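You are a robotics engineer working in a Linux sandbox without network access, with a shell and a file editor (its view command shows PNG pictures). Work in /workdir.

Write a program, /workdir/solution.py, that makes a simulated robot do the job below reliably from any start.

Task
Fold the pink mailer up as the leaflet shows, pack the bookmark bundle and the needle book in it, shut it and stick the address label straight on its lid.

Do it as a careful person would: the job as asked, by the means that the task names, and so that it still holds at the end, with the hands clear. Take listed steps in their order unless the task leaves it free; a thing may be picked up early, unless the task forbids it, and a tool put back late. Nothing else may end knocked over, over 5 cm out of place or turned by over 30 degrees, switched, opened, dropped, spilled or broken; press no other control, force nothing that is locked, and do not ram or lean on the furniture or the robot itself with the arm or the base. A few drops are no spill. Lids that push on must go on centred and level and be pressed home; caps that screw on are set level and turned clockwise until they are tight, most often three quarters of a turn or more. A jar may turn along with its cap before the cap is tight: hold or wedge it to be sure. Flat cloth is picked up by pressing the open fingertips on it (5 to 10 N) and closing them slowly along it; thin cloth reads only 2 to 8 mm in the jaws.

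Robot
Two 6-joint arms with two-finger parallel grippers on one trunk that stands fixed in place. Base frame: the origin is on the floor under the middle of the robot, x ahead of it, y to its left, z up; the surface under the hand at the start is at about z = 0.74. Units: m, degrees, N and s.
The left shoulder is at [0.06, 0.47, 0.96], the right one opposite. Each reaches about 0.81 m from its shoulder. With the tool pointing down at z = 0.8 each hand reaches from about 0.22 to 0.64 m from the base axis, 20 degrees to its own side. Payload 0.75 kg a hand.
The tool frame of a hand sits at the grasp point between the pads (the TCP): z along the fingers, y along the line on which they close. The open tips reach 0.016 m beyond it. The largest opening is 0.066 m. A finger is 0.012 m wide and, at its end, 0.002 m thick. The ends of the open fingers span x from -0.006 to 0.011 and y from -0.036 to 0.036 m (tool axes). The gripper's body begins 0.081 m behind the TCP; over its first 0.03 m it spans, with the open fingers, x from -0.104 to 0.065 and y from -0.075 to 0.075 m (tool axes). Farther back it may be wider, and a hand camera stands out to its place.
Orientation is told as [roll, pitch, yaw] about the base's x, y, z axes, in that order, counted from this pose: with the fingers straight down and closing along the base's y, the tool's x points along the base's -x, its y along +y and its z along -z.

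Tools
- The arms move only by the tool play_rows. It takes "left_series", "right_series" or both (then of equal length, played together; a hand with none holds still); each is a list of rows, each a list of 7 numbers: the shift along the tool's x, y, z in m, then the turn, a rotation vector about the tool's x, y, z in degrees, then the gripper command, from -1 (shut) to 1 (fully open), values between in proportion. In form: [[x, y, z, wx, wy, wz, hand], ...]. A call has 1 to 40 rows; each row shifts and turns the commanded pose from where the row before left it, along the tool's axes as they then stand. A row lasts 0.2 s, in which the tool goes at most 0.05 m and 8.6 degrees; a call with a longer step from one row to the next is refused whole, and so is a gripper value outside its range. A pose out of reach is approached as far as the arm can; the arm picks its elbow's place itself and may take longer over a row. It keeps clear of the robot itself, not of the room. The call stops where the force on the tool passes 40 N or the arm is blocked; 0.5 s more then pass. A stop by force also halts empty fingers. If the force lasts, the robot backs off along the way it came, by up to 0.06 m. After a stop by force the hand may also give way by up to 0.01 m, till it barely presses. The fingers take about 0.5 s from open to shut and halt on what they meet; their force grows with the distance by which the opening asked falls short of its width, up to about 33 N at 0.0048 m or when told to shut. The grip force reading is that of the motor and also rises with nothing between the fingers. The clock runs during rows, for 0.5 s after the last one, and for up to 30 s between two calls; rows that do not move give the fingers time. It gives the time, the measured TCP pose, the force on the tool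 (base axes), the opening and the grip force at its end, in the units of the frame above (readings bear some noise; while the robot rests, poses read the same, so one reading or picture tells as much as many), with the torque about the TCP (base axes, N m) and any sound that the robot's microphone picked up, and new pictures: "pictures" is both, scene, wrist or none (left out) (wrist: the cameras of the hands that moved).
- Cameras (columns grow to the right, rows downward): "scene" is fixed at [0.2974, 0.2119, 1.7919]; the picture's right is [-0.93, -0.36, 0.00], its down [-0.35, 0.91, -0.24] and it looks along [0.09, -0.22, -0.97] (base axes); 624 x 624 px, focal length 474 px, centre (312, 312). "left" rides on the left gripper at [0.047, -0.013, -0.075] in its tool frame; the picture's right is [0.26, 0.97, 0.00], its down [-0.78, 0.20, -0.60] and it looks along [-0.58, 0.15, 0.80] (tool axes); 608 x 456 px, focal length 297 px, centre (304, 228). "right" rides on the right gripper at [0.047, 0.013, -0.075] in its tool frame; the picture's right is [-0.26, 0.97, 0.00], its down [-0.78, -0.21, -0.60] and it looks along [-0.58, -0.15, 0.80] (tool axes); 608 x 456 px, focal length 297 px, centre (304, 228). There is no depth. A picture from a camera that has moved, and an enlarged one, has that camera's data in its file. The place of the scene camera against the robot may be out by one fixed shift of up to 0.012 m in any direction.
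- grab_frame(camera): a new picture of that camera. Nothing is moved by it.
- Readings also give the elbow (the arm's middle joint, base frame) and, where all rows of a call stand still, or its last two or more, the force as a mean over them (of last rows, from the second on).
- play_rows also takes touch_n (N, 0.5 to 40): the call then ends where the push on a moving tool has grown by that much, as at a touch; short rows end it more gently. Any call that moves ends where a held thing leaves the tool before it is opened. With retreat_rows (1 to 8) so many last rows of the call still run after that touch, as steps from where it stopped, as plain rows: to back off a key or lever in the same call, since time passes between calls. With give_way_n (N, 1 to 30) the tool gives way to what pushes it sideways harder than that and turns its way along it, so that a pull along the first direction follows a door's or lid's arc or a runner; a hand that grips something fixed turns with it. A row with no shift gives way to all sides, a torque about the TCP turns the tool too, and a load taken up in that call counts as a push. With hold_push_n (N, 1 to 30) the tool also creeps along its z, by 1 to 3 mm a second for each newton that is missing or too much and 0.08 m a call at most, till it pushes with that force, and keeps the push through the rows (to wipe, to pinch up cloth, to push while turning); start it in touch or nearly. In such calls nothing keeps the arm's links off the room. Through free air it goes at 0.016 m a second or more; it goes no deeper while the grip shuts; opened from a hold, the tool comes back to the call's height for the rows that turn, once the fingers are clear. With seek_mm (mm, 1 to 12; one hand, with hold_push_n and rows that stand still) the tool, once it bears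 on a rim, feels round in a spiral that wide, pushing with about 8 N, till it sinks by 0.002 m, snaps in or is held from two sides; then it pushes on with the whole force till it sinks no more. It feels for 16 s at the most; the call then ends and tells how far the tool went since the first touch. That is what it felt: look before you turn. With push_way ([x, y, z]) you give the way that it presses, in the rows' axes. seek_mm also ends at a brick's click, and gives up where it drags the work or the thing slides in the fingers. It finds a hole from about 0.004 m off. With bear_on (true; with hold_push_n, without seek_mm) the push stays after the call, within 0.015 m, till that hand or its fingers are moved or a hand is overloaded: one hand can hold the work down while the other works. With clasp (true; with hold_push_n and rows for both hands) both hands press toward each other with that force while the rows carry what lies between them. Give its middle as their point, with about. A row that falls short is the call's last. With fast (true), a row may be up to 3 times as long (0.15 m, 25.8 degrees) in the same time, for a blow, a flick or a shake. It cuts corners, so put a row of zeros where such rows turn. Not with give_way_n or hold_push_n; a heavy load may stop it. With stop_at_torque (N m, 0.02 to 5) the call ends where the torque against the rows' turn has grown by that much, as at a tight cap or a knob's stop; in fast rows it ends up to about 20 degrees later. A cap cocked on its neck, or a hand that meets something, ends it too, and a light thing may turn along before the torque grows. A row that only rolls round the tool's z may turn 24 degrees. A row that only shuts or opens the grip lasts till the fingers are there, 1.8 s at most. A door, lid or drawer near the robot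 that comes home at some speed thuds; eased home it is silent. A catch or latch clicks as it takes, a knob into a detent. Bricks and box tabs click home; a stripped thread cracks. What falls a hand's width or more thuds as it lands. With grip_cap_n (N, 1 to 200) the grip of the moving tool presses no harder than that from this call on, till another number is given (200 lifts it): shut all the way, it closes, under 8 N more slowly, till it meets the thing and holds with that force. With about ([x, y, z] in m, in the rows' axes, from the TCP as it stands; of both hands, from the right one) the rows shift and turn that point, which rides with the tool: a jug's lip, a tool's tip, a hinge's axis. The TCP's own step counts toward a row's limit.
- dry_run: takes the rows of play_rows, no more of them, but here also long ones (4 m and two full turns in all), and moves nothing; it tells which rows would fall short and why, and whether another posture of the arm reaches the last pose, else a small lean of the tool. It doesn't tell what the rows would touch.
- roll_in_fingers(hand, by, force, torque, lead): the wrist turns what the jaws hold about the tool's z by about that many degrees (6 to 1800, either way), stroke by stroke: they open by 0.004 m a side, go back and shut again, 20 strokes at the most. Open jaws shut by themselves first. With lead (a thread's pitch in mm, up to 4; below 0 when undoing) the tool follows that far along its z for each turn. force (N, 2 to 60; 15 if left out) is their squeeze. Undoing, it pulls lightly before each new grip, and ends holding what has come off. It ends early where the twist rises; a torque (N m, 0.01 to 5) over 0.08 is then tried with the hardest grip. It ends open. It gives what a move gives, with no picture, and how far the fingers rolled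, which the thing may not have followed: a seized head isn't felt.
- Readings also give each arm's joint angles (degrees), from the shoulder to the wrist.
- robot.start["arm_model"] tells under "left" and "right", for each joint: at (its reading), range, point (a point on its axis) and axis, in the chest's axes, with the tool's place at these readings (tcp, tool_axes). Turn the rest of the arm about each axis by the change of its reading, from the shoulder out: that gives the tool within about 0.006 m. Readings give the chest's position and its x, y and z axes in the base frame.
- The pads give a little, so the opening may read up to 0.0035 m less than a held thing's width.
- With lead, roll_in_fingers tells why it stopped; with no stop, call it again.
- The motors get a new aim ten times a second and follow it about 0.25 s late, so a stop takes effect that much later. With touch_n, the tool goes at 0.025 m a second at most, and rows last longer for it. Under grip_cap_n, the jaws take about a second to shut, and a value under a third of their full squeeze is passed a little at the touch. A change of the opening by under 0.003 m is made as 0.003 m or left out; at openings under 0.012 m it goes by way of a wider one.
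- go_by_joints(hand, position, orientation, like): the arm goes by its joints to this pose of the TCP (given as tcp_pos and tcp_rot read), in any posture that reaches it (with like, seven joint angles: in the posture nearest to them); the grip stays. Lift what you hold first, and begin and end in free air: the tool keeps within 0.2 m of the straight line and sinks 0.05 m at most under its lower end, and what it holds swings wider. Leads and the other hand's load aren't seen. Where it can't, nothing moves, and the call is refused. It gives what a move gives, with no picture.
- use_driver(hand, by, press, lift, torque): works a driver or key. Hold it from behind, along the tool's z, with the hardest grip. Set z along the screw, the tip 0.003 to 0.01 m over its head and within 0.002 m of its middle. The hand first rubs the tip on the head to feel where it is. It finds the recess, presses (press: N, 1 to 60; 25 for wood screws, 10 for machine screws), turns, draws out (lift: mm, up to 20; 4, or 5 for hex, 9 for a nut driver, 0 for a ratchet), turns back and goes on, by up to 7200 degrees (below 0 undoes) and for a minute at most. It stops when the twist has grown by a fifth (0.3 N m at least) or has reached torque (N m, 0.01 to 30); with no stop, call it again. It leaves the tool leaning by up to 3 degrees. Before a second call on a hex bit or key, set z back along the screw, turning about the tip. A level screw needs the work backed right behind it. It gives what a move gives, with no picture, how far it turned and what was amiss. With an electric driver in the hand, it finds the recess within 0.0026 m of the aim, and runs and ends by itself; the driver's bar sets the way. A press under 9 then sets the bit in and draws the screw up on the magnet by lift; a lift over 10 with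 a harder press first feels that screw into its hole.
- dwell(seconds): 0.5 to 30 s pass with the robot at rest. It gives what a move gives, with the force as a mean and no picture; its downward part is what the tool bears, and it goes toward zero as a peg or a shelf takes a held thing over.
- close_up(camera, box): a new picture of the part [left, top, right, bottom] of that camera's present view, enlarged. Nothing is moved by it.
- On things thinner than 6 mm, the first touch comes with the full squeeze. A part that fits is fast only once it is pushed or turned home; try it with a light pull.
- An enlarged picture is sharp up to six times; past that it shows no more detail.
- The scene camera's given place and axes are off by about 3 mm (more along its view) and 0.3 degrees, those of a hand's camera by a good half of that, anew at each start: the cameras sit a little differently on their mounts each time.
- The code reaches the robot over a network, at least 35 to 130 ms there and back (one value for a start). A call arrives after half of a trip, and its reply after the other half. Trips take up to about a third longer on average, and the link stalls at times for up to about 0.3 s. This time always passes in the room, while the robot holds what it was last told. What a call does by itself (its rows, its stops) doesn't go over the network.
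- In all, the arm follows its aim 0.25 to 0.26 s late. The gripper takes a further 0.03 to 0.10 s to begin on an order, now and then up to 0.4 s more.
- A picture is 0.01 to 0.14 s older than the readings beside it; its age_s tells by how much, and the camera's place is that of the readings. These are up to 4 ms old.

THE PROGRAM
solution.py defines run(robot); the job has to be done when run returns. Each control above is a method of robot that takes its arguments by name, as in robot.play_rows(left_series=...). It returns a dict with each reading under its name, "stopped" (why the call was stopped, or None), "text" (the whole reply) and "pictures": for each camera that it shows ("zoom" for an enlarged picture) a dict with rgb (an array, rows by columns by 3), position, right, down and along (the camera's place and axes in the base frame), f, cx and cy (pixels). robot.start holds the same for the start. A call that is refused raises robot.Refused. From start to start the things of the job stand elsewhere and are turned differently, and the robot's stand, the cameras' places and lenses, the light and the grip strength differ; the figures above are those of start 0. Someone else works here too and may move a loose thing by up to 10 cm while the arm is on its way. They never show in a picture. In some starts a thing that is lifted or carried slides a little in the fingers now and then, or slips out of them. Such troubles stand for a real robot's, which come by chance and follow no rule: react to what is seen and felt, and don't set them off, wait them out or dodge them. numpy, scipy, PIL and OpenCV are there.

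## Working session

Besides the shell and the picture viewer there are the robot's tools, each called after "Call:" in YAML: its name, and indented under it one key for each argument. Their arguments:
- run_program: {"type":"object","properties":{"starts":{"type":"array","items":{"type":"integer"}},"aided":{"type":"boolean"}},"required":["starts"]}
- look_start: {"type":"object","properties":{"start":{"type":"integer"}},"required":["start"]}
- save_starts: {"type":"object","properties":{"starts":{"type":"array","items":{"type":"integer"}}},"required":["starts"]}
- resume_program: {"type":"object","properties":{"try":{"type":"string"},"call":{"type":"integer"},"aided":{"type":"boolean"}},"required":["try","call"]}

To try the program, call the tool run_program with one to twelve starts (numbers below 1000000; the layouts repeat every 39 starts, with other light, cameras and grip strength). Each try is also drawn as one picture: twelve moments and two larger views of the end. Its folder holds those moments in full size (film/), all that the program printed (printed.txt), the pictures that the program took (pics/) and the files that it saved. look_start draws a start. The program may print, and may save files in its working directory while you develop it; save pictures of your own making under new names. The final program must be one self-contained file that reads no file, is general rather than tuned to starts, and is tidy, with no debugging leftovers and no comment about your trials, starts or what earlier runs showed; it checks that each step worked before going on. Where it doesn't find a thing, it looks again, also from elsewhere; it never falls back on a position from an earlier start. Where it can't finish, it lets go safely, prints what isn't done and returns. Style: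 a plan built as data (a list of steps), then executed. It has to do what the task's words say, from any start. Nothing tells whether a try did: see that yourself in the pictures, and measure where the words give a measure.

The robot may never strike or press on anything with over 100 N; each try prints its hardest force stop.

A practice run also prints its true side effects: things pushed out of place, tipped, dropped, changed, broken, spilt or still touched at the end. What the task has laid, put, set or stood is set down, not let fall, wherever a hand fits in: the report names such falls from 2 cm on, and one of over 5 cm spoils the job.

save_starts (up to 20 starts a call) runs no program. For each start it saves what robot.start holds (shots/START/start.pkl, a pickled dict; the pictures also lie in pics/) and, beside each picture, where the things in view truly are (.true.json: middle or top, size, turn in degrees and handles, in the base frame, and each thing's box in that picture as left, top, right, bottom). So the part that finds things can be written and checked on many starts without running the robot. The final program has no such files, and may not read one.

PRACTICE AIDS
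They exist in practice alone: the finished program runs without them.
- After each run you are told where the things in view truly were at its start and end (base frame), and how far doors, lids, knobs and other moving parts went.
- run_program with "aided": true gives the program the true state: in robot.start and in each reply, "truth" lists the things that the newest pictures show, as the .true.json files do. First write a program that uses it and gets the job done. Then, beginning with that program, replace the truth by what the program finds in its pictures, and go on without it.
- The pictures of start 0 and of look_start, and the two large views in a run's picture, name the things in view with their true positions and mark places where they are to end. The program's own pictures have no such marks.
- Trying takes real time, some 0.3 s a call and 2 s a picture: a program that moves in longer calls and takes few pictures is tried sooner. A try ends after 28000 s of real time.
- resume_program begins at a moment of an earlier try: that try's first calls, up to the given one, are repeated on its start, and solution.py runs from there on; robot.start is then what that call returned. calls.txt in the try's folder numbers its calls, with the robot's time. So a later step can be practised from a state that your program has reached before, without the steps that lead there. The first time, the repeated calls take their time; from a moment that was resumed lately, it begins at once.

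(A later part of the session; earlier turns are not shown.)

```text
truly, parts that move: pink mailer left inner wall turns from 90 (shut) to 0 (open) degrees: -0 at the start, -0 to 113.8 on the way, 86.1 at the end; pink mailer left wall top turns from 90 (shut) to 0 (open) degrees: -0 at the start, -0.9 to 97.6 on the way, 93.2 at the end; pink mailer left back ear turns from 90 (shut) to 0 (open) degrees: 0 at the start, -61.5 to 162 on the way, 89.5 at the end; pink mailer left outer wall turns from 90 (shut) to 0 (open) degrees: -0 at the start, -5.9 to 90.5 on the way, 89.5 at the end; pink mailer left lid wing turns from 90 (shut) to 0 (open) degrees: 0 at the start, 0 to 160.3 on the way, 93.7 at the end; pink mailer right front ear turns from 90 (shut) to 0 (open) degrees: -0 at the start, -43.4 to 159.9 on the way, 89.4 at the end; pink mailer front wall turns from 90 (shut) to 0 (open) degrees: 0 at the start, 0 to 150.6 on the way, 89.3 at the end; pink mailer right outer wall turns from 90 (shut) to 0 (open) degrees: -0 at the start, -8.7 to 90.6 on the way, 89.5 at the end
Done: find the things.
Done: raise the back wall.
Done: stand the back wall up.
Done: raise the front wall.
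Done: stand the front wall up.
Done: fold the left front ear in.
Done: fold the left back ear in.
Done: raise the left side.
Done: roll the left side in and lock it.
Done: fold the right front ear in.
Done: fold the right back ear in.
Done: raise the right side.
Done: roll the right side in and lock it.
Done: bend the tuck flap.
Done: fold the right wing in.
Done: fold the left wing in.
Done: set the mailer out for packing.
Done: pack the bookmark bundle.
Done: pack the needle book.
Done: shut the lid.
Done: peel the label off its feeder.
Done: lay the label on the lid.
Done: let go of the label.
Done: rub the label down.
Done: take the hands away.

start 181: the program ran to its end; ended at 1301 s after 928 calls; force stops 0; side effects: none; picture: runs/107_start181/film.png
truly, at the start (base frame, m): pink mailer middle [0.267, 0.012, 0.741], turned -87.0 degrees; bookmark bundle middle [0.43, 0.296, 0.753], turned -137.0 degrees; pink mailer inside top [0.271, 0.012, 0.743], turned -87.0 degrees; needle book middle [0.361, 0.375, 0.753], turned -143.0 degrees; address label middle [0.308, -0.376, 0.815], turned -118.0 degrees; pink mailer left back ear middle [0.341, 0.126, 0.741], turned to 0.0 degrees (shut 90.0, open 0.0); pink mailer left inner wall middle [0.257, 0.197, 0.741], turned to -0.0 degrees (shut 90.0, open 0.0); pink mailer left wall top middle [0.259, 0.165, 0.741], turned to -0.0 degrees (shut 90.0, open 0.0); pink mailer left lid wing middle [0.422, 0.121, 0.741], turned to 0.0 degrees (shut 90.0, open 0.0); white order tray middle [0.394, 0.337, 0.746], turned -139.0 degrees; pink mailer left outer wall middle [0.261, 0.132, 0.741], turned to -0.0 degrees (shut 90.0, open 0.0); pink mailer right back ear middle [0.352, -0.094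, 0.741], turned to 0.0 degrees (shut 90.0, open 0.0); pink mailer back wall middle [0.348, 0.016, 0.741], turned to -0.0 degrees (shut 90.0, open 0.0); pink mailer right lid wing middle [0.433, -0.081, 0.741], turned to 0.0 degrees (shut 90.0, open 0.0); pink mailer right outer wall middle [0.273, -0.109, 0.741], turned to -0.0 degrees (shut 90.0, open 0.0); pink mailer lid middle [0.427, 0.02, 0.741], turned to -0.0 degrees (shut 90.0, open 0.0)
truly, at the end (base frame, m): pink mailer middle [0.353, 0.026, 0.741], turned -76.0 degrees; address label middle [0.352, 0.007, 0.8], turned -74.0 degrees; label feeder middle [0.35, -0.398, 0.777], turned -118.0 degrees; white order tray middle [0.394, 0.337, 0.746], turned -139.0 degrees; pink mailer left wall top middle [0.331, 0.111, 0.8], turned to 93.0 degrees (shut 90.0, open 0.0); pink mailer left outer wall middle [0.331, 0.114, 0.771], turned to 89.5 degrees (shut 90.0, open 0.0); pink mailer left inner wall middle [0.332, 0.107, 0.771], turned to 86.3 degrees (shut 90.0, open 0.0); pink mailer left lid wing middle [0.335, 0.102, 0.777], turned to 93.4 degrees (shut 90.0, open 0.0); pink mailer left front ear middle [0.303, 0.104, 0.77], turned to 89.4 degrees (shut 90.0, open 0.0); yellow t-shirt middle [0.501, -0.629, 0.78], its own corners (two of the hem, then the upper outer ends) [[0.487, -0.66, 0.751], [0.497, -0.602, 0.747], [0.471, -0.544, 0.746], [0.554, -0.68, 0.746]], the middle of its top edge [0.504, -0.587, 0.791], 17% lying open; pink mailer right wall top middle [0.374, -0.059, 0.8], turned to 93.4 degrees (shut 90.0, open 0.0); pink mailer right front ear middle [0.346, -0.066, 0.77], turned to 89.4 degrees (shut 90.0, open 0.0); pink mailer right outer wall middle [0.375, -0.062, 0.771], turned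 to 89.5 degrees (shut 90.0, open 0.0); pink mailer right inner wall middle [0.373, -0.055, 0.771], turned to 85.9 degrees (shut 90.0, open 0.0); pink mailer right lid wing middle [0.373, -0.05, 0.777], turned to 92.5 degrees (shut 90.0, open 0.0); pink mailer lid middle [0.353, 0.026, 0.798], turned to 91.5 degrees (shut 90.0, open 0.0)
truly, parts that move: pink mailer left back ear turns from 90 (shut) to 0 (open) degrees: 0 at the start, -51.3 to 162 on the way, 89.5 at the end; pink mailer left inner wall turns from 90 (shut) to 0 (open) degrees: -0 at the start, -0 to 116.3 on the way, 86.3 at the end; pink mailer left wall top turns from 90 (shut) to 0 (open) degrees: -0 at the start, -0.3 to 95.7 on the way, 93 at the end; pink mailer left lid wing turns from 90 (shut) to 0 (open) degrees: 0 at the start, -1.4 to 159 on the way, 93.4 at the end; pink mailer left outer wall turns from 90 (shut) to 0 (open) degrees: -0 at the start, -6 to 90.6 on the way, 89.5 at the end; pink mailer right back ear turns from 90 (shut) to 0 (open) degrees: 0 at the start, -51.3 to 164 on the way, 89.5 at the end; pink mailer back wall turns from 90 (shut) to 0 (open) degrees: -0 at the start, -0.1 to 152.8 on the way, 91.1 at the end; pink mailer right lid wing turns from 90 (shut) to 0 (open) degrees: 0 at the start, 0 to 160.2 on the way, 92.5 at the end
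Done: find the things.
Done: raise the back wall.
Done: stand the back wall up.
Done: raise the front wall.
Done: stand the front wall up.
Done: fold the left front ear in.
Done: fold the left back ear in.
Done: raise the left side.
Done: roll the left side in and lock it.
Done: fold the right front ear in.
Done: fold the right back ear in.
Done: raise the right side.
Done: roll the right side in and lock it.
Done: bend the tuck flap.
Done: fold the right wing in.
Done: fold the left wing in.
Done: set the mailer out for packing.
Done: pack the bookmark bundle.
Done: pack the needle book.
Done: shut the lid.
Done: peel the label off its feeder.
Done: lay the label on the lid.
Done: let go of the label.
Done: rub the label down.
Done: take the hands away.

start 183: the program ran to its end; ended at 1241 s after 871 calls; force stops 0; side effects: none; picture: runs/107_start183/film.png
truly, at the start (base frame, m): pink mailer middle [0.321, 0.007, 0.741], turned -106.0 degrees; bookmark bundle middle [0.408, 0.482, 0.753], turned -5.0 degrees; pink mailer inside top [0.324, 0.006, 0.743], turned -106.0 degrees; needle book middle [0.395, 0.378, 0.753], turned -11.0 degrees; address label middle [0.382, -0.319, 0.815], turned -66.0 degrees; pink mailer front wall middle [0.243, 0.029, 0.741], turned to 0.0 degrees (shut 90.0, open 0.0); pink mailer right outer wall middle [0.288, -0.109, 0.741], turned to -0.0 degrees (shut 90.0, open 0.0); pink mailer right front ear middle [0.214, -0.077, 0.741], turned to -0.0 degrees (shut 90.0, open 0.0); pink mailer left inner wall middle [0.371, 0.186, 0.741], turned to -0.0 degrees (shut 90.0, open 0.0); pink mailer right wall top middle [0.279, -0.14, 0.741], turned to -0.0 degrees (shut 90.0, open 0.0); pink mailer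 back wall middle [0.399, -0.015, 0.741], turned to -0.0 degrees (shut 90.0, open 0.0); pink mailer right back ear middle [0.368, -0.12, 0.741], turned to 0.0 degrees (shut 90.0, open 0.0); pink mailer left wall top middle [0.362, 0.155, 0.741], turned to -0.0 degrees (shut 90.0, open 0.0); pink mailer right inner wall middle [0.271, -0.171, 0.741], turned to -0.0 degrees (shut 90.0, open 0.0); pink mailer left outer wall middle [0.353, 0.123, 0.741], turned to -0.0 degrees (shut 90.0, open 0.0); pink mailer left front ear middle [0.274, 0.135, 0.741], turned to -0.0 degrees (shut 90.0, open 0.0)
truly, at the end (base frame, m): pink mailer middle [0.372, 0.03, 0.741], turned -78.0 degrees; address label middle [0.38, 0.008, 0.8], turned -79.0 degrees; white order tray middle [0.402, 0.428, 0.746], turned -7.0 degrees; label feeder middle [0.427, -0.3, 0.777], turned -66.0 degrees; pink mailer left wall top middle [0.354, 0.116, 0.8], turned to 93.2 degrees (shut 90.0, open 0.0); pink mailer left outer wall middle [0.354, 0.119, 0.771], turned to 89.5 degrees (shut 90.0, open 0.0); pink mailer left front ear middle [0.326, 0.11, 0.77], turned to 89.4 degrees (shut 90.0, open 0.0); pink mailer left inner wall middle [0.355, 0.112, 0.771], turned to 86.1 degrees (shut 90.0, open 0.0); pink mailer left lid wing middle [0.358, 0.107, 0.777], turned to 94.0 degrees (shut 90.0, open 0.0); yellow t-shirt middle [0.55, -0.58, 0.78], its own corners (two of the hem, then the upper outer ends) [[0.537, -0.61, 0.751], [0.546, -0.552, 0.747], [0.521, -0.494, 0.746], [0.604, -0.63, 0.746]], the middle of its top edge [0.554, -0.537, 0.791], 17% lying open; pink mailer right front ear middle [0.361, -0.062, 0.77], turned to 89.4 degrees (shut 90.0, open 0.0); pink mailer right wall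 top middle [0.39, -0.056, 0.8], turned to 93.6 degrees (shut 90.0, open 0.0); pink mailer right outer wall middle [0.391, -0.059, 0.771], turned to 89.5 degrees (shut 90.0, open 0.0); pink mailer right inner wall middle [0.389, -0.052, 0.771], turned to 85.7 degrees (shut 90.0, open 0.0); pink mailer lid middle [0.373, 0.03, 0.798], turned to 91.5 degrees (shut 90.0, open 0.0); pink mailer right lid wing middle [0.389, -0.045, 0.777], turned to 96.4 degrees (shut 90.0, open 0.0)
truly, parts that move: pink mailer front wall turns from 90 (shut) to 0 (open) degrees: 0 at the start, 0 to 146.9 on the way, 89.3 at the end; pink mailer right outer wall turns from 90 (shut) to 0 (open) degrees: -0 at the start, -7.8 to 90.6 on the way, 89.5 at the end; pink mailer right front ear turns from 90 (shut) to 0 (open) degrees: -0 at the start, -27.9 to 160.9 on the way, 89.4 at the end; pink mailer left inner wall turns from 90 (shut) to 0 (open) degrees: -0 at the start, -0 to 116.9 on the way, 86.1 at the end; pink mailer right wall top turns from 90 (shut) to 0 (open) degrees: -0 at the start, -0.4 to 98.4 on the way, 93.6 at the end; pink mailer back wall turns from 90 (shut) to 0 (open) degrees: -0 at the start, -0 to 156.1 on the way, 91.1 at the end; pink mailer right back ear turns from 90 (shut) to 0 (open) degrees: 0 at the start, -62.6 to 164.4 on the way, 89.5 at the end; pink mailer left wall top turns from 90 (shut) to 0 (open) degrees: -0 at the start, -0.7 to 98.2 on the way, 93.2 at the end
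Done: find the things.
Done: raise the back wall.
Done: stand the back wall up.
Done: raise the front wall.
Done: stand the front wall up.
Done: fold the left front ear in.
Done: fold the left back ear in.
Done: raise the left side.
Done: roll the left side in and lock it.
Done: fold the right front ear in.
Done: fold the right back ear in.
Done: raise the right side.
Done: roll the right side in and lock it.
Done: bend the tuck flap.
Done: fold the right wing in.
Done: fold the left wing in.
Done: set the mailer out for packing.
Trouble: the bookmark bundle has moved.
Done: pack the bookmark bundle.
Done: pack the needle book.
Done: shut the lid.
Done: peel the label off its feeder.
Done: lay the label on the lid.
Done: let go of the label.
Done: rub the label down.
Done: take the hands away.

start 184: the program ran to its end; ended at 1267 s after 909 calls; force stops 0; side effects: none; picture: runs/107_start184/film.png
truly, at the start (base frame, m): pink mailer middle [0.258, -0.025, 0.741], turned -109.0 degrees; bookmark bundle middle [0.338, 0.355, 0.753], turned -163.0 degrees; pink mailer inside top [0.262, -0.027, 0.743], turned -109.0 degrees; needle book middle [0.311, 0.456, 0.753], turned -169.0 degrees; address label middle [0.339, -0.347, 0.815], turned -101.0 degrees; pink mailer back wall middle [0.335, -0.052, 0.741], turned to -0.0 degrees (shut 90.0, open 0.0); pink mailer lid middle [0.41, -0.077, 0.741], turned to -0.0 degrees (shut 90.0, open 0.0); white order tray middle [0.324, 0.408, 0.746], turned -165.0 degrees; pink mailer right back ear middle [0.298, -0.155, 0.741], turned to 0.0 degrees (shut 90.0, open 0.0); pink mailer right lid wing middle [0.378, -0.173, 0.741], turned to 0.0 degrees (shut 90.0, open 0.0); pink mailer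 left inner wall middle [0.318, 0.15, 0.741], turned to -0.0 degrees (shut 90.0, open 0.0); pink mailer right outer wall middle [0.219, -0.139, 0.741], turned to -0.0 degrees (shut 90.0, open 0.0); pink mailer tuck flap middle [0.482, -0.102, 0.741], turned to -0.0 degrees (shut 90.0, open 0.0); pink mailer left back ear middle [0.369, 0.053, 0.741], turned to 0.0 degrees (shut 90.0, open 0.0); pink mailer left lid wing middle [0.443, 0.018, 0.741], turned to 0.0 degrees (shut 90.0, open 0.0); pink mailer left wall top middle [0.308, 0.12, 0.741], turned to -0.0 degrees (shut 90.0, open 0.0)
truly, at the end (base frame, m): pink mailer middle [0.381, 0.031, 0.741], turned -79.0 degrees; address label middle [0.388, 0.012, 0.8], turned -80.0 degrees; label feeder middle [0.387, -0.355, 0.777], turned -102.0 degrees; white order tray middle [0.324, 0.408, 0.746], turned -165.0 degrees; yellow t-shirt middle [0.5, -0.58, 0.78], its own corners (two of the hem, then the upper outer ends) [[0.487, -0.61, 0.751], [0.496, -0.552, 0.747], [0.471, -0.494, 0.746], [0.554, -0.63, 0.746]], the middle of its top edge [0.504, -0.537, 0.791], 17% lying open; pink mailer left wall top middle [0.365, 0.117, 0.8], turned to 93.3 degrees (shut 90.0, open 0.0); pink mailer left outer wall middle [0.364, 0.12, 0.771], turned to 89.5 degrees (shut 90.0, open 0.0); pink mailer left front ear middle [0.336, 0.111, 0.77], turned to 89.6 degrees (shut 90.0, open 0.0); pink mailer left inner wall middle [0.365, 0.113, 0.771], turned to 86.0 degrees (shut 90.0, open 0.0); pink mailer left lid wing middle [0.368, 0.107, 0.777], turned to 94.7 degrees (shut 90.0, open 0.0); pink mailer right front ear middle [0.369, -0.061, 0.77], turned to 89.6 degrees (shut 90.0, open 0.0); pink mailer right wall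 top middle [0.398, -0.055, 0.8], turned to 93.6 degrees (shut 90.0, open 0.0); cream sewing basket middle [0.602, -0.572, 0.767], turned -90.0 degrees; pink mailer right outer wall middle [0.399, -0.059, 0.771], turned to 89.6 degrees (shut 90.0, open 0.0); pink mailer right inner wall middle [0.397, -0.052, 0.771], turned to 85.7 degrees (shut 90.0, open 0.0); pink mailer right lid wing middle [0.397, -0.046, 0.777], turned to 92.5 degrees (shut 90.0, open 0.0)
truly, parts that move: pink mailer back wall turns from 90 (shut) to 0 (open) degrees: -0 at the start, -0.1 to 156 on the way, 91.2 at the end; pink mailer lid turns from 90 (shut) to 0 (open) degrees: -0 at the start, -61.7 to 91.5 on the way, 91.5 at the end; pink mailer right back ear turns from 90 (shut) to 0 (open) degrees: 0 at the start, -63.9 to 161.3 on the way, 89.5 at the end; pink mailer right lid wing turns from 90 (shut) to 0 (open) degrees: 0 at the start, -1 to 160.2 on the way, 92.5 at the end; pink mailer left inner wall turns from 90 (shut) to 0 (open) degrees: -0 at the start, -0 to 111 on the way, 86 at the end; pink mailer right outer wall turns from 90 (shut) to 0 (open) degrees: -0 at the start, -7.1 to 90.6 on the way, 89.6 at the end; pink mailer tuck flap turns from 90 (shut) to 0 (open) degrees: -0 at the start, -0 to 119 on the way, 88.1 at the end; pink mailer left back ear turns from 90 (shut) to 0 (open) degrees: 0 at the start, -63.9 to 163.3 on the way, 89.5 at the end
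Done: find the things.
Done: raise the back wall.
Done: stand the back wall up.
Done: raise the front wall.
Done: stand the front wall up.
Done: fold the left front ear in.
Done: fold the left back ear in.
Done: raise the left side.
Done: roll the left side in and lock it.
Done: fold the right front ear in.
Done: fold the right back ear in.
Done: raise the right side.
Done: roll the right side in and lock it.
Done: bend the tuck flap.
Done: fold the right wing in.
Done: fold the left wing in.
Done: set the mailer out for packing.
Done: pack the bookmark bundle.
Done: pack the needle book.
Done: shut the lid.
Done: peel the label off its feeder.
Done: lay the label on the lid.
Done: let go of the label.
Done: rub the label down.
Done: take the hands away.

start 186: the program ran to its end; ended at 1215 s after 861 calls; force stops 0; side effects: none; picture: runs/107_start186/film.png
truly, at the start (base frame, m): pink mailer middle [0.319, 0.105, 0.741], turned -94.0 degrees; bookmark bundle middle [0.499, 0.435, 0.753], turned -82.0 degrees; pink mailer inside top [0.323, 0.105, 0.743], turned -94.0 degrees; needle book middle [0.394, 0.423, 0.753], turned -88.0 degrees; address label middle [0.345, -0.236, 0.815], turned -110.0 degrees; pink mailer right outer wall middle [0.31, -0.015, 0.741], turned to -0.0 degrees (shut 90.0, open 0.0); pink mailer right wall top middle [0.308, -0.048, 0.741], turned to -0.0 degrees (shut 90.0, open 0.0); pink mailer right front ear middle [0.232, 0.001, 0.741], turned to -0.0 degrees (shut 90.0, open 0.0); pink mailer right inner wall middle [0.306, -0.08, 0.741], turned to -0.0 degrees (shut 90.0, open 0.0); pink mailer right back ear middle [0.39, -0.01, 0.741], turned to 0.0 degrees (shut 90.0, open 0.0); pink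 mailer front wall middle [0.238, 0.111, 0.741], turned to 0.0 degrees (shut 90.0, open 0.0); pink mailer back wall middle [0.4, 0.099, 0.741], turned to -0.0 degrees (shut 90.0, open 0.0); pink mailer right lid wing middle [0.472, -0.007, 0.741], turned to 0.0 degrees (shut 90.0, open 0.0); white order tray middle [0.444, 0.429, 0.746], turned -84.0 degrees; pink mailer lid middle [0.479, 0.094, 0.741], turned to -0.0 degrees (shut 90.0, open 0.0); pink mailer left front ear middle [0.247, 0.221, 0.741], turned to -0.0 degrees (shut 90.0, open 0.0)
truly, at the end (base frame, m): pink mailer middle [0.375, 0.044, 0.741], turned -80.0 degrees; address label middle [0.379, 0.022, 0.8], turned -81.0 degrees; label feeder middle [0.39, -0.252, 0.777], turned -110.0 degrees; white order tray middle [0.444, 0.429, 0.746], turned -84.0 degrees; yellow t-shirt middle [0.55, -0.48, 0.78], its own corners (two of the hem, then the upper outer ends) [[0.537, -0.51, 0.751], [0.546, -0.452, 0.747], [0.521, -0.394, 0.746], [0.604, -0.53, 0.746]], the middle of its top edge [0.554, -0.437, 0.791], 17% lying open; pink mailer left wall top middle [0.36, 0.13, 0.8], turned to 92.9 degrees (shut 90.0, open 0.0); pink mailer left outer wall middle [0.36, 0.133, 0.771], turned to 89.5 degrees (shut 90.0, open 0.0); pink mailer left front ear middle [0.331, 0.125, 0.77], turned to 89.4 degrees (shut 90.0, open 0.0); pink mailer left inner wall middle [0.361, 0.126, 0.771], turned to 86.4 degrees (shut 90.0, open 0.0); pink mailer left lid wing middle [0.363, 0.12, 0.777], turned to 95.9 degrees (shut 90.0, open 0.0); pink mailer lid middle [0.375, 0.044, 0.798], turned to 91.5 degrees (shut 90.0, open 0.0); pink mailer right wall top middle [0.389, -0.043, 0.8], turned to 93.2 degrees (shut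 90.0, open 0.0); pink mailer front wall middle [0.324, 0.035, 0.771], turned to 89.3 degrees (shut 90.0, open 0.0); pink mailer tuck flap middle [0.326, 0.035, 0.77], turned to 88.1 degrees (shut 90.0, open 0.0); cream sewing basket middle [0.652, -0.472, 0.767], turned -90.0 degrees; pink mailer back wall middle [0.425, 0.052, 0.771], turned to 91.2 degrees (shut 90.0, open 0.0)
truly, parts that move: pink mailer right outer wall turns from 90 (shut) to 0 (open) degrees: -0 at the start, -8.8 to 90.6 on the way, 89.5 at the end; pink mailer right wall top turns from 90 (shut) to 0 (open) degrees: -0 at the start, -0.2 to 98.4 on the way, 93.2 at the end; pink mailer right front ear turns from 90 (shut) to 0 (open) degrees: -0 at the start, -46.2 to 158.9 on the way, 89.4 at the end; pink mailer right inner wall turns from 90 (shut) to 0 (open) degrees: -0 at the start, -0 to 118.8 on the way, 86.1 at the end; pink mailer right back ear turns from 90 (shut) to 0 (open) degrees: 0 at the start, -56.9 to 163.9 on the way, 89.5 at the end; pink mailer front wall turns from 90 (shut) to 0 (open) degrees: 0 at the start, 0 to 151.3 on the way, 89.3 at the end; pink mailer back wall turns from 90 (shut) to 0 (open) degrees: -0 at the start, -0 to 154.4 on the way, 91.2 at the end; pink mailer right lid wing turns from 90 (shut) to 0 (open) degrees: 0 at the start, -2.2 to 159.8 on the way, 90.2 at the end
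Done: find the things.
Done: raise the back wall.
Done: stand the back wall up.
Done: raise the front wall.
Done: stand the front wall up.
Done: fold the left front ear in.
Done: fold the left back ear in.
Done: raise the left side.
Done: roll the left side in and lock it.
Done: fold the right front ear in.
Done: fold the right back ear in.
Done: raise the right side.
Done: roll the right side in and lock it.
Done: bend the tuck flap.
Done: fold the right wing in.
Done: fold the left wing in.
Done: set the mailer out for packing.
Done: pack the bookmark bundle.
Done: pack the needle book.
Done: shut the lid.
Done: peel the label off its feeder.
Done: lay the label on the lid.
Done: let go of the label.
Done: rub the label down.
Done: take the hands away.

start 187: the program ran to its end; ended at 1250 s after 847 calls; force stops 0; side effects: none; picture: runs/107_start187/film.png
truly, at the start (base frame, m): pink mailer middle [0.379, 0.01, 0.741], turned -90.0 degrees; bookmark bundle middle [0.584, 0.526, 0.753], turned -32.0 degrees; pink mailer inside top [0.383, 0.01, 0.743], turned -90.0 degrees; needle book middle [0.526, 0.439, 0.753], turned -38.0 degrees; address label middle [0.383, -0.269, 0.815], turned -84.0 degrees; pink mailer right front ear middle [0.301, -0.101, 0.741], turned to -0.0 degrees (shut 90.0, open 0.0); pink mailer front wall middle [0.298, 0.009, 0.741], turned to 0.0 degrees (shut 90.0, open 0.0); pink mailer left inner wall middle [0.378, 0.195, 0.741], turned to -0.0 degrees (shut 90.0, open 0.0); pink mailer right outer wall middle [0.38, -0.111, 0.741], turned to -0.0 degrees (shut 90.0, open 0.0); pink mailer right wall top middle [0.38, -0.144, 0.741], turned to -0.0 degrees (shut 90.0, open 0.0); pink mailer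 left wall top middle [0.378, 0.163, 0.741], turned to -0.0 degrees (shut 90.0, open 0.0); pink mailer right inner wall middle [0.381, -0.176, 0.741], turned to -0.0 degrees (shut 90.0, open 0.0); pink mailer left front ear middle [0.299, 0.119, 0.741], turned to -0.0 degrees (shut 90.0, open 0.0); white order tray middle [0.554, 0.48, 0.746], turned -34.0 degrees; pink mailer left outer wall middle [0.378, 0.13, 0.741], turned to -0.0 degrees (shut 90.0, open 0.0); pink mailer right back ear middle [0.46, -0.1, 0.741], turned to 0.0 degrees (shut 90.0, open 0.0)
truly, at the end (base frame, m): pink mailer middle [0.345, 0.018, 0.741], turned -80.0 degrees; address label middle [0.351, 0.0, 0.8], turned -81.0 degrees; label feeder middle [0.43, -0.265, 0.777], turned -83.0 degrees; white order tray middle [0.554, 0.48, 0.746], turned -34.0 degrees; pink mailer left wall top middle [0.33, 0.104, 0.8], turned to 92.9 degrees (shut 90.0, open 0.0); pink mailer left outer wall middle [0.33, 0.107, 0.771], turned to 89.5 degrees (shut 90.0, open 0.0); pink mailer left inner wall middle [0.331, 0.1, 0.771], turned to 86.4 degrees (shut 90.0, open 0.0); pink mailer left front ear middle [0.301, 0.099, 0.77], turned to 89.4 degrees (shut 90.0, open 0.0); pink mailer left lid wing middle [0.333, 0.095, 0.777], turned to 94.7 degrees (shut 90.0, open 0.0); pink mailer right wall top middle [0.36, -0.069, 0.8], turned to 91.8 degrees (shut 90.0, open 0.0); yellow t-shirt middle [0.6, -0.529, 0.78], its own corners (two of the hem, then the upper outer ends) [[0.587, -0.56, 0.751], [0.597, -0.502, 0.747], [0.571, -0.444, 0.746], [0.654, -0.58, 0.746]], the middle of its top edge [0.604, -0.487, 0.791], 17% lying open; pink mailer right front ear middle [0.331, -0.074, 0.77], turned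 to 89.4 degrees (shut 90.0, open 0.0); pink mailer right outer wall middle [0.36, -0.072, 0.771], turned to 89.5 degrees (shut 90.0, open 0.0); pink mailer right inner wall middle [0.359, -0.065, 0.772], turned to 87.5 degrees (shut 90.0, open 0.0); pink mailer right lid wing middle [0.359, -0.06, 0.777], turned to 90.6 degrees (shut 90.0, open 0.0); pink mailer lid middle [0.345, 0.018, 0.798], turned to 91.5 degrees (shut 90.0, open 0.0)
truly, parts that move: pink mailer right front ear turns from 90 (shut) to 0 (open) degrees: -0 at the start, -31.1 to 160.2 on the way, 89.4 at the end; pink mailer front wall turns from 90 (shut) to 0 (open) degrees: 0 at the start, 0 to 147.7 on the way, 89.3 at the end; pink mailer left inner wall turns from 90 (shut) to 0 (open) degrees: -0 at the start, -0 to 113.7 on the way, 86.4 at the end; pink mailer right outer wall turns from 90 (shut) to 0 (open) degrees: -0 at the start, -6.2 to 90.5 on the way, 89.5 at the end; pink mailer right wall top turns from 90 (shut) to 0 (open) degrees: -0 at the start, -0.1 to 94.4 on the way, 91.8 at the end; pink mailer left wall top turns from 90 (shut) to 0 (open) degrees: -0 at the start, -0.8 to 96.5 on the way, 92.9 at the end; pink mailer right inner wall turns from 90 (shut) to 0 (open) degrees: -0 at the start, -0.1 to 118.9 on the way, 87.5 at the end; pink mailer left front ear turns from 90 (shut) to 0 (open) degrees: -0 at the start, -32.1 to 167.4 on the way, 89.4 at the end
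Done: find the things.
Done: raise the back wall.
Done: stand the back wall up.
Done: raise the front wall.
Done: stand the front wall up.
Done: fold the left front ear in.
Done: fold the left back ear in.
Done: raise the left side.
Done: roll the left side in and lock it.
Done: fold the right front ear in.
Done: fold the right back ear in.
Done: raise the right side.
Done: roll the right side in and lock it.
Done: bend the tuck flap.
Done: fold the right wing in.
Done: fold the left wing in.
Done: set the mailer out for packing.
Done: pack the bookmark bundle.
Done: pack the needle book.
Done: shut the lid.
Done: peel the label off its feeder.
Done: lay the label on the lid.
Done: let go of the label.
Done: rub the label down.
Done: take the hands away.

start 189: the program ran to its end; ended at 1263 s after 891 calls; force stops 0; side effects: none; picture: runs/107_start189/film.png
truly, at the start (base frame, m): pink mailer middle [0.24, 0.045, 0.741], turned -88.0 degrees; bookmark bundle middle [0.404, 0.38, 0.753], turned -101.0 degrees; pink mailer inside top [0.244, 0.045, 0.743], turned -88.0 degrees; needle book middle [0.301, 0.404, 0.753], turned -107.0 degrees; address label middle [0.315, -0.334, 0.815], turned -58.0 degrees; white order tray middle [0.35, 0.393, 0.746], turned -103.0 degrees; pink mailer left inner wall middle [0.234, 0.23, 0.741], turned to -0.0 degrees (shut 90.0, open 0.0); pink mailer left wall top middle [0.236, 0.198, 0.741], turned to -0.0 degrees (shut 90.0, open 0.0); pink mailer left back ear middle [0.316, 0.157, 0.741], turned to 0.0 degrees (shut 90.0, open 0.0); pink mailer left lid wing middle [0.398, 0.151, 0.741], turned to 0.0 degrees (shut 90.0, open 0.0); pink mailer left outer wall middle [0.237, 0.165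, 0.741], turned to -0.0 degrees (shut 90.0, open 0.0); pink mailer right back ear middle [0.324, -0.062, 0.741], turned to 0.0 degrees (shut 90.0, open 0.0); pink mailer right outer wall middle [0.244, -0.076, 0.741], turned to -0.0 degrees (shut 90.0, open 0.0); pink mailer right wall top middle [0.245, -0.108, 0.741], turned to -0.0 degrees (shut 90.0, open 0.0); pink mailer right inner wall middle [0.246, -0.14, 0.741], turned to -0.0 degrees (shut 90.0, open 0.0); pink mailer back wall middle [0.322, 0.047, 0.741], turned to -0.0 degrees (shut 90.0, open 0.0)
truly, at the end (base frame, m): pink mailer middle [0.369, 0.036, 0.741], turned -78.0 degrees; address label middle [0.375, 0.016, 0.8], turned -78.0 degrees; label feeder middle [0.356, -0.309, 0.777], turned -58.0 degrees; white order tray middle [0.35, 0.393, 0.746], turned -103.0 degrees; yellow t-shirt middle [0.5, -0.58, 0.78], its own corners (two of the hem, then the upper outer ends) [[0.487, -0.61, 0.751], [0.496, -0.552, 0.747], [0.471, -0.494, 0.746], [0.554, -0.63, 0.746]], the middle of its top edge [0.504, -0.537, 0.791], 17% lying open; pink mailer left wall top middle [0.35, 0.122, 0.8], turned to 92.8 degrees (shut 90.0, open 0.0); pink mailer left outer wall middle [0.349, 0.125, 0.771], turned to 89.5 degrees (shut 90.0, open 0.0); pink mailer left inner wall middle [0.351, 0.118, 0.771], turned to 86.5 degrees (shut 90.0, open 0.0); pink mailer left lid wing middle [0.353, 0.112, 0.777], turned to 95.6 degrees (shut 90.0, open 0.0); pink mailer right front ear middle [0.358, -0.055, 0.77], turned to 89.4 degrees (shut 90.0, open 0.0); pink mailer right wall top middle [0.387, -0.049, 0.8], turned to 93.4 degrees (shut 90.0, open 0.0); cream sewing basket middle [0.602, -0.572, 0.767], turned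 -90.0 degrees; pink mailer right outer wall middle [0.388, -0.053, 0.771], turned to 89.5 degrees (shut 90.0, open 0.0); pink mailer lid middle [0.369, 0.036, 0.798], turned to 91.5 degrees (shut 90.0, open 0.0); pink mailer right inner wall middle [0.386, -0.046, 0.771], turned to 85.9 degrees (shut 90.0, open 0.0); pink mailer right lid wing middle [0.386, -0.04, 0.777], turned to 91.7 degrees (shut 90.0, open 0.0)
truly, parts that move: pink mailer left inner wall turns from 90 (shut) to 0 (open) degrees: -0 at the start, -0 to 113.9 on the way, 86.5 at the end; pink mailer left wall top turns from 90 (shut) to 0 (open) degrees: -0 at the start, -0.7 to 98.4 on the way, 92.8 at the end; pink mailer left back ear turns from 90 (shut) to 0 (open) degrees: 0 at the start, -58.1 to 160.6 on the way, 89.5 at the end; pink mailer left lid wing turns from 90 (shut) to 0 (open) degrees: 0 at the start, 0 to 162.5 on the way, 95.6 at the end; pink mailer left outer wall turns from 90 (shut) to 0 (open) degrees: -0 at the start, -2.7 to 90.5 on the way, 89.5 at the end; pink mailer right back ear turns from 90 (shut) to 0 (open) degrees: 0 at the start, -58.1 to 162.8 on the way, 89.4 at the end; pink mailer right outer wall turns from 90 (shut) to 0 (open) degrees: -0 at the start, -7.8 to 90.6 on the way, 89.5 at the end; pink mailer right wall top turns from 90 (shut) to 0 (open) degrees: -0 at the start, -0.3 to 98.4 on the way, 93.4 at the end
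Done: find the things.
Done: raise the back wall.
Done: stand the back wall up.
Done: raise the front wall.
Done: stand the front wall up.
Done: fold the left front ear in.
Done: fold the left back ear in.
Done: raise the left side.
Done: roll the left side in and lock it.
Done: fold the right front ear in.
Done: fold the right back ear in.
Done: raise the right side.
Done: roll the right side in and lock it.
Done: bend the tuck flap.
Done: fold the right wing in.
Done: fold the left wing in.
Done: set the mailer out for packing.
Done: pack the bookmark bundle.
Done: pack the needle book.
Done: shut the lid.
Done: peel the label off its feeder.
Done: lay the label on the lid.
Done: let go of the label.
Done: rub the label down.
Done: take the hands away.

start 190: the program ran to its end; ended at 1373 s after 960 calls; force stops 1, the hardest at 40 N; side effects: none; picture: runs/107_start190/film.png
truly, at the start (base frame, m): pink mailer middle [0.318, 0.169, 0.741], turned -65.0 degrees; bookmark bundle middle [0.437, 0.457, 0.753], turned -114.0 degrees; pink mailer inside top [0.321, 0.171, 0.743], turned -65.0 degrees; needle book middle [0.343, 0.504, 0.753], turned -120.0 degrees; address label middle [0.359, -0.224, 0.815], turned -106.0 degrees; pink mailer right front ear middle [0.293, 0.035, 0.741], turned to -0.0 degrees (shut 90.0, open 0.0); pink mailer right outer wall middle [0.369, 0.06, 0.741], turned to -0.0 degrees (shut 90.0, open 0.0); pink mailer right wall top middle [0.383, 0.03, 0.741], turned to -0.0 degrees (shut 90.0, open 0.0); pink mailer front wall middle [0.245, 0.134, 0.741], turned to 0.0 degrees (shut 90.0, open 0.0); pink mailer right inner wall middle [0.397, 0.001, 0.741], turned to -0.0 degrees (shut 90.0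, open 0.0); pink mailer right back ear middle [0.437, 0.104, 0.741], turned to 0.0 degrees (shut 90.0, open 0.0); pink mailer back wall middle [0.391, 0.204, 0.741], turned to -0.0 degrees (shut 90.0, open 0.0); pink mailer left front ear middle [0.198, 0.234, 0.741], turned to -0.0 degrees (shut 90.0, open 0.0); pink mailer left outer wall middle [0.266, 0.278, 0.741], turned to -0.0 degrees (shut 90.0, open 0.0); pink mailer right lid wing middle [0.506, 0.147, 0.741], turned to 0.0 degrees (shut 90.0, open 0.0); label feeder middle [0.405, -0.237, 0.777], turned -106.0 degrees
truly, at the end (base frame, m): address label middle [0.388, 0.026, 0.8], turned -80.0 degrees; white order tray middle [0.388, 0.482, 0.746], turned -116.0 degrees; label feeder middle [0.403, -0.24, 0.777], turned -104.0 degrees; yellow t-shirt middle [0.55, -0.48, 0.78], its own corners (two of the hem, then the upper outer ends) [[0.537, -0.51, 0.751], [0.546, -0.452, 0.747], [0.521, -0.394, 0.746], [0.604, -0.53, 0.746]], the middle of its top edge [0.554, -0.437, 0.791], 17% lying open; pink mailer left wall top middle [0.367, 0.132, 0.8], turned to 93.5 degrees (shut 90.0, open 0.0); pink mailer left outer wall middle [0.367, 0.136, 0.771], turned to 89.5 degrees (shut 90.0, open 0.0); pink mailer left front ear middle [0.339, 0.126, 0.77], turned to 89.4 degrees (shut 90.0, open 0.0); pink mailer left inner wall middle [0.368, 0.129, 0.771], turned to 85.8 degrees (shut 90.0, open 0.0); pink mailer left lid wing middle [0.37, 0.123, 0.777], turned to 93.0 degrees (shut 90.0, open 0.0); pink mailer lid middle [0.385, 0.046, 0.798], turned to 91.5 degrees (shut 90.0, open 0.0); pink mailer front wall middle [0.334, 0.036, 0.771], turned to 89.3 degrees (shut 90.0, open 0.0); pink mailer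 tuck flap middle [0.337, 0.037, 0.77], turned to 88.1 degrees (shut 90.0, open 0.0); cream sewing basket middle [0.652, -0.472, 0.767], turned -90.0 degrees; pink mailer right front ear middle [0.373, -0.045, 0.77], turned to 89.4 degrees (shut 90.0, open 0.0); pink mailer right wall top middle [0.402, -0.04, 0.8], turned to 93.7 degrees (shut 90.0, open 0.0); pink mailer back wall middle [0.434, 0.056, 0.771], turned to 91.2 degrees (shut 90.0, open 0.0)
truly, parts that move: pink mailer right front ear turns from 90 (shut) to 0 (open) degrees: -0 at the start, -37.2 to 157.6 on the way, 89.4 at the end; pink mailer right outer wall turns from 90 (shut) to 0 (open) degrees: -0 at the start, -7.1 to 90.6 on the way, 89.5 at the end; pink mailer right wall top turns from 90 (shut) to 0 (open) degrees: -0 at the start, -0.2 to 98.4 on the way, 93.7 at the end; pink mailer front wall turns from 90 (shut) to 0 (open) degrees: 0 at the start, 0 to 149 on the way, 89.3 at the end; pink mailer right inner wall turns from 90 (shut) to 0 (open) degrees: -0 at the start, -0 to 111 on the way, 85.6 at the end; pink mailer right back ear turns from 90 (shut) to 0 (open) degrees: 0 at the start, -55.7 to 163.2 on the way, 89.5 at the end; pink mailer back wall turns from 90 (shut) to 0 (open) degrees: -0 at the start, -0.2 to 154 on the way, 91.2 at the end; pink mailer left front ear turns from 90 (shut) to 0 (open) degrees: -0 at the start, -38.3 to 165.1 on the way, 89.4 at the end
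Done: find the things.
Done: raise the back wall.
Trouble: a hand was stopped.
Trouble: the mailer has moved.
Done: stand the back wall up.
Done: raise the front wall.
Done: stand the front wall up.
Done: fold the left front ear in.
Done: fold the left back ear in.
Done: raise the left side.
Done: roll the left side in and lock it.
Done: fold the right front ear in.
Done: fold the right back ear in.
Done: raise the right side.
Done: roll the right side in and lock it.
Done: bend the tuck flap.
Done: fold the right wing in.
Done: fold the left wing in.
Done: set the mailer out for packing.
Done: pack the bookmark bundle.
Done: pack the needle book.
Done: shut the lid.
Done: peel the label off its feeder.
Done: lay the label on the lid.
Done: let go of the label.
Done: rub the label down.
Done: take the hands away.
```

```bash
cd /workdir && python3 tmp/ends.py 107; cat tmp/ends.py; cat tmp/lastpics.py
```

```text
"""python3 tmp/ends.py RUN -> tmp/sheet.png (label close-ups), tmp/sheet2.png (packed, before shutting)"""
import sys,glob,cv2,numpy as np,os,re
def pinkbox(im):
    f=cv2.GaussianBlur(im.astype('f4'),(0,0),1); b,g,r=np.log(f+12).transpose(2,0,1); m=((r+b-2*g>.12)&(r>b)).astype('u1')
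    m=cv2.morphologyEx(m,cv2.MORPH_CLOSE,np.ones((25,25),'u1')); n,l,st,c=cv2.connectedComponentsWithStats(m); k=1+np.argmax(st[1:,4]); x,y,w,h,_=st[k]; s=int(max(w,h)*.62); cx,cy=x+w//2,y+h//2
    im=cv2.copyMakeBorder(im,s,s,s,s,0); return im[cy:cy+2*s,cx:cx+2*s]
def purple(im):
    f=cv2.GaussianBlur(im.astype('f4'),(0,0),1); b,g,r=np.log(f+12).transpose(2,0,1); return ((r+b-2*g>.35)&(r<b)&(f.max(2)>50)).sum()
A=[];B=[]
for d in sorted(glob.glob(f'/workdir/runs/{int(sys.argv[1]):03d}_start*')):
    def key(p): return int(os.path.basename(p).split('_')[0])
    L=sorted(glob.glob(d+'/pics/*_left.png'),key=key); Z=sorted(glob.glob(d+'/pics/*_zoom.png'),key=key)
    a=cv2.resize(pinkbox(cv2.imread(L[-1])),(320,320),interpolation=cv2.INTER_CUBIC)
    best=None
    for p in L[::-1][:40]:
        im=cv2.imread(p)
        if purple(im)>4500: best=im; break
    b=cv2.resize(best if best is not None else np.zeros((456,608,3),'u1'),(320,240))
    for im,out in((a,A),(b,B)): cv2.putText(im,d.split('_')[-1],(4,16),0,.55,(0,255,255),2); out.append(im)
for ims,name in((A,'sheet'),(B,'sheet2')):
    ims+= [np.zeros_like(ims[0])]*(-len(ims)%4); cv2.imwrite(f'/workdir/tmp/{name}.png',np.vstack([np.hstack(ims[i:i+4]) for i in range(0,len(ims),4)]))
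"""python3 tmp/lastpics.py RUN.START cam first count cols -> tmp/sheet.png : the pictures of a camera counted from the end"""
import sys,glob,cv2,numpy as np,os
out=[]
for spec in sys.argv[2:]:
    run,cam,idx=spec.split(':'); d=glob.glob(f'/workdir/runs/{int(run.split(".")[0]):03d}_start{run.split(".")[1]}')[0]
    L=sorted(glob.glob(d+f'/pics/*_{cam}.png'),key=lambda p:int(os.path.basename(p).split('_')[0]))
    for i in idx.split(','):
        p=L[int(i)]; im=cv2.imread(p); s=min(420/im.shape[1],315/im.shape[0]); im=cv2.resize(im,None,fx=s,fy=s,interpolation=cv2.INTER_AREA); im=np.pad(im,((0,315-im.shape[0]),(0,420-im.shape[1]),(0,0)))
        cv2.putText(im,run+' '+os.path.basename(p)[:-4],(4,16),0,.55,(0,255,255),2); out.append(im)
c=int(sys.argv[1]); out+=[out[0]*0]*(-len(out)%c); cv2.imwrite('/workdir/tmp/sheet.png',np.vstack([np.hstack(out[i:i+c]) for i in range(0,len(out),c)]))
```

View /workdir/tmp/sheet.png

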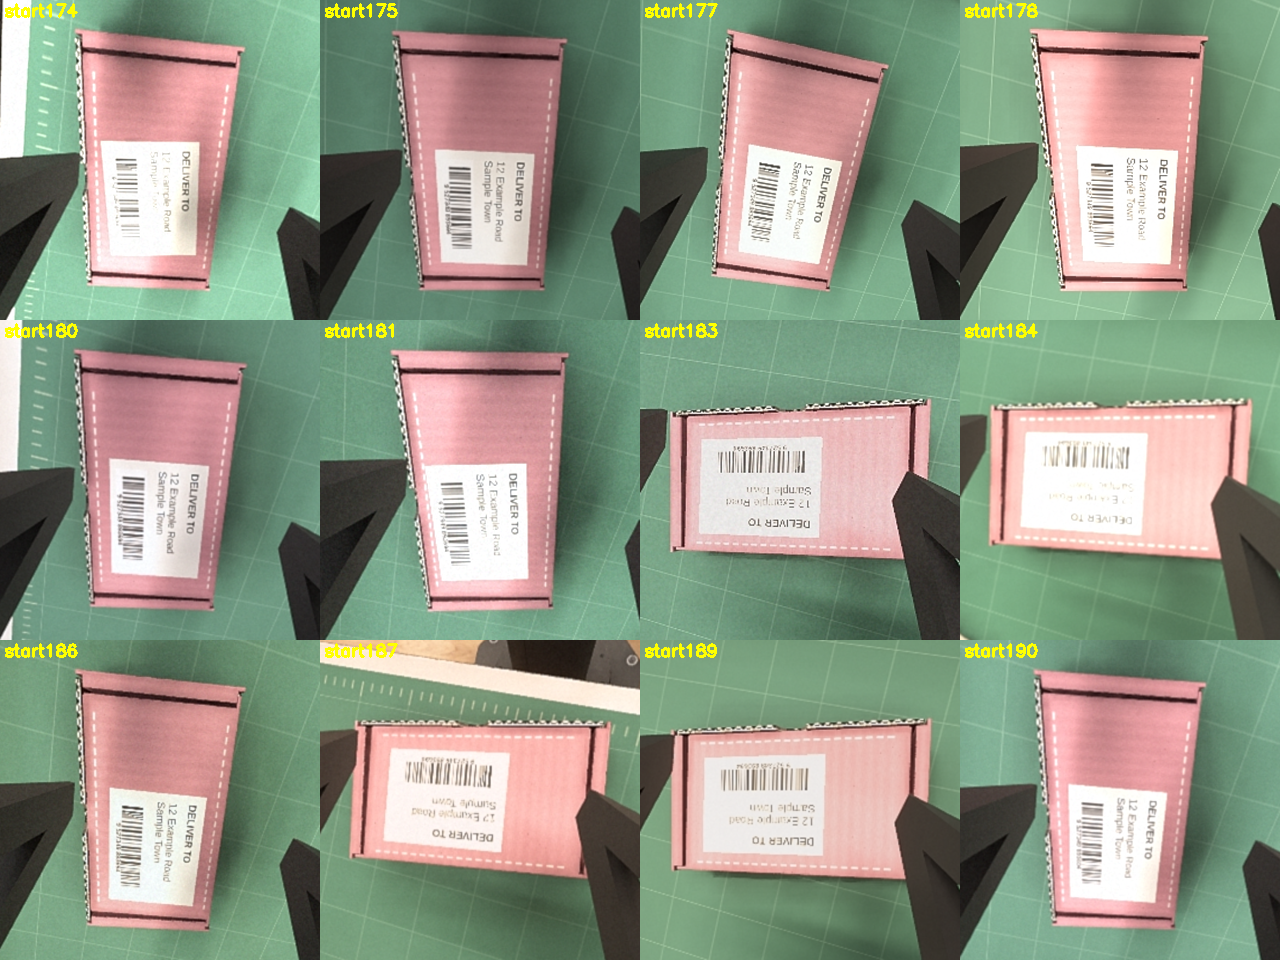

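View /workdir/tmp/sheet2.png

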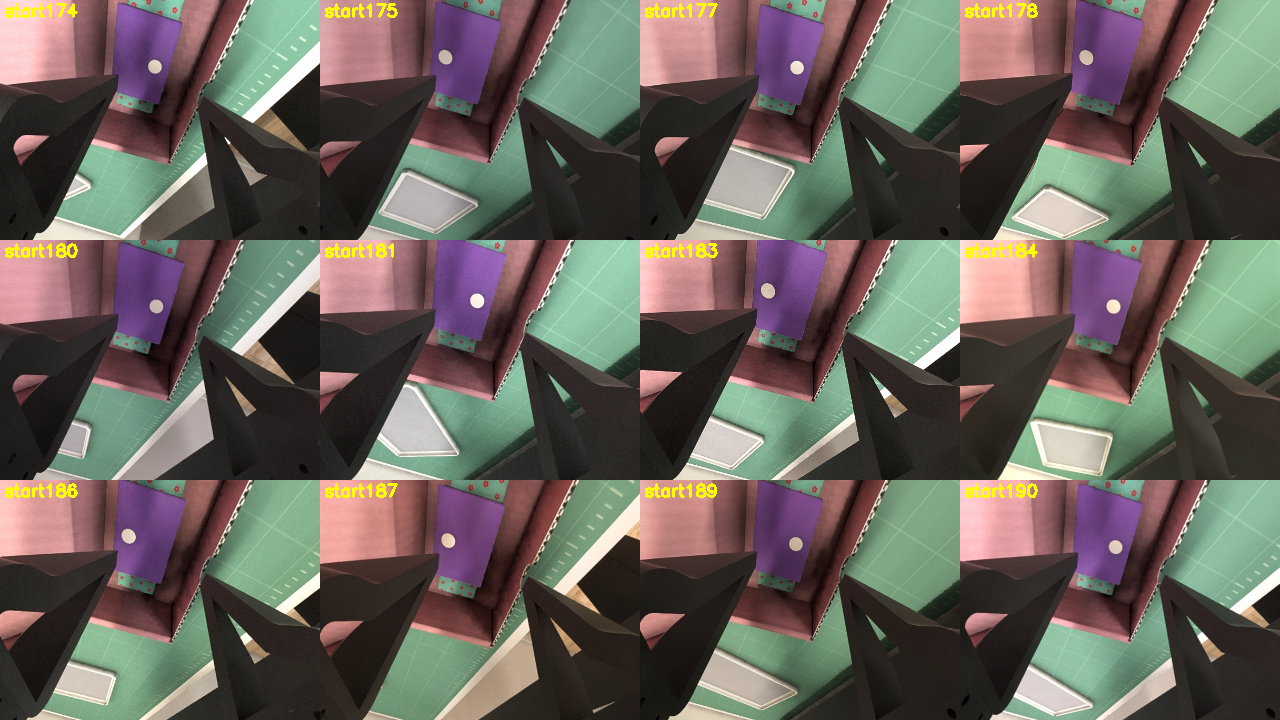

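```bash
cd /workdir && ls runs/107_start190 runs/107_start190/film && grep -n -i -E "stop|force" runs/107_start190/calls.txt | head -10; sed -n 1,3p runs/107_start190/calls.txt; sed -n 95,150p runs/107_start190/calls.txt | cut -c1-200
```

```text
runs/107_start190:
calls.txt
film
film.png
pics
printed.txt
solution.py

runs/107_start190/film:
00_0s.png
01_37s.png
02_92s.png
03_135s.png
04_196s.png
05_295s.png
06_483s.png
07_670s.png
08_829s.png
09_974s.png
10_1210s.png
11_1373s.png
1 0.1 s close_up
2 2.1 s play_rows
3 6.1 s play_rows
95 120.1 s play_rows
96 120.2 s close_up
97 120.3 s grab_frame
98 120.4 s grab_frame
99 120.6 s close_up
100 120.7 s grab_frame
101 120.8 s grab_frame
102 127.2 s close_up
103 127.3 s grab_frame
104 127.4 s grab_frame
105 133.7 s play_rows
106 135.2 s play_rows
107 139.8 s play_rows
108 140.8 s play_rows
109 144.9 s play_rows
110 145.9 s play_rows
111 145.9 s close_up
112 146.1 s grab_frame
113 146.2 s grab_frame
114 148.3 s play_rows
115 149.8 s play_rows
116 153.6 s play_rows
117 154.5 s play_rows
118 154.6 s close_up
119 154.7 s grab_frame
120 154.8 s grab_frame
121 156.9 s play_rows
122 158.1 s play_rows
123 159.8 s play_rows
124 161.4 s play_rows
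125 161.4 s close_up
126 161.5 s grab_frame
127 161.6 s grab_frame
128 162.6 s close_up
129 162.7 s grab_frame
130 162.8 s grab_frame
131 168.8 s close_up
132 168.9 s grab_frame
133 169.0 s grab_frame
134 176.1 s play_rows
135 180.1 s play_rows
136 181.6 s play_rows
137 185.8 s play_rows
138 186.7 s play_rows
139 186.8 s close_up
140 186.9 s grab_frame
141 187.0 s grab_frame
142 189.1 s play_rows
143 190.1 s play_rows
144 193.9 s play_rows
145 194.8 s play_rows
146 195.8 s play_rows
147 195.8 s close_up
148 195.9 s grab_frame
149 196.0 s grab_frame
150 198.1 s play_rows
```

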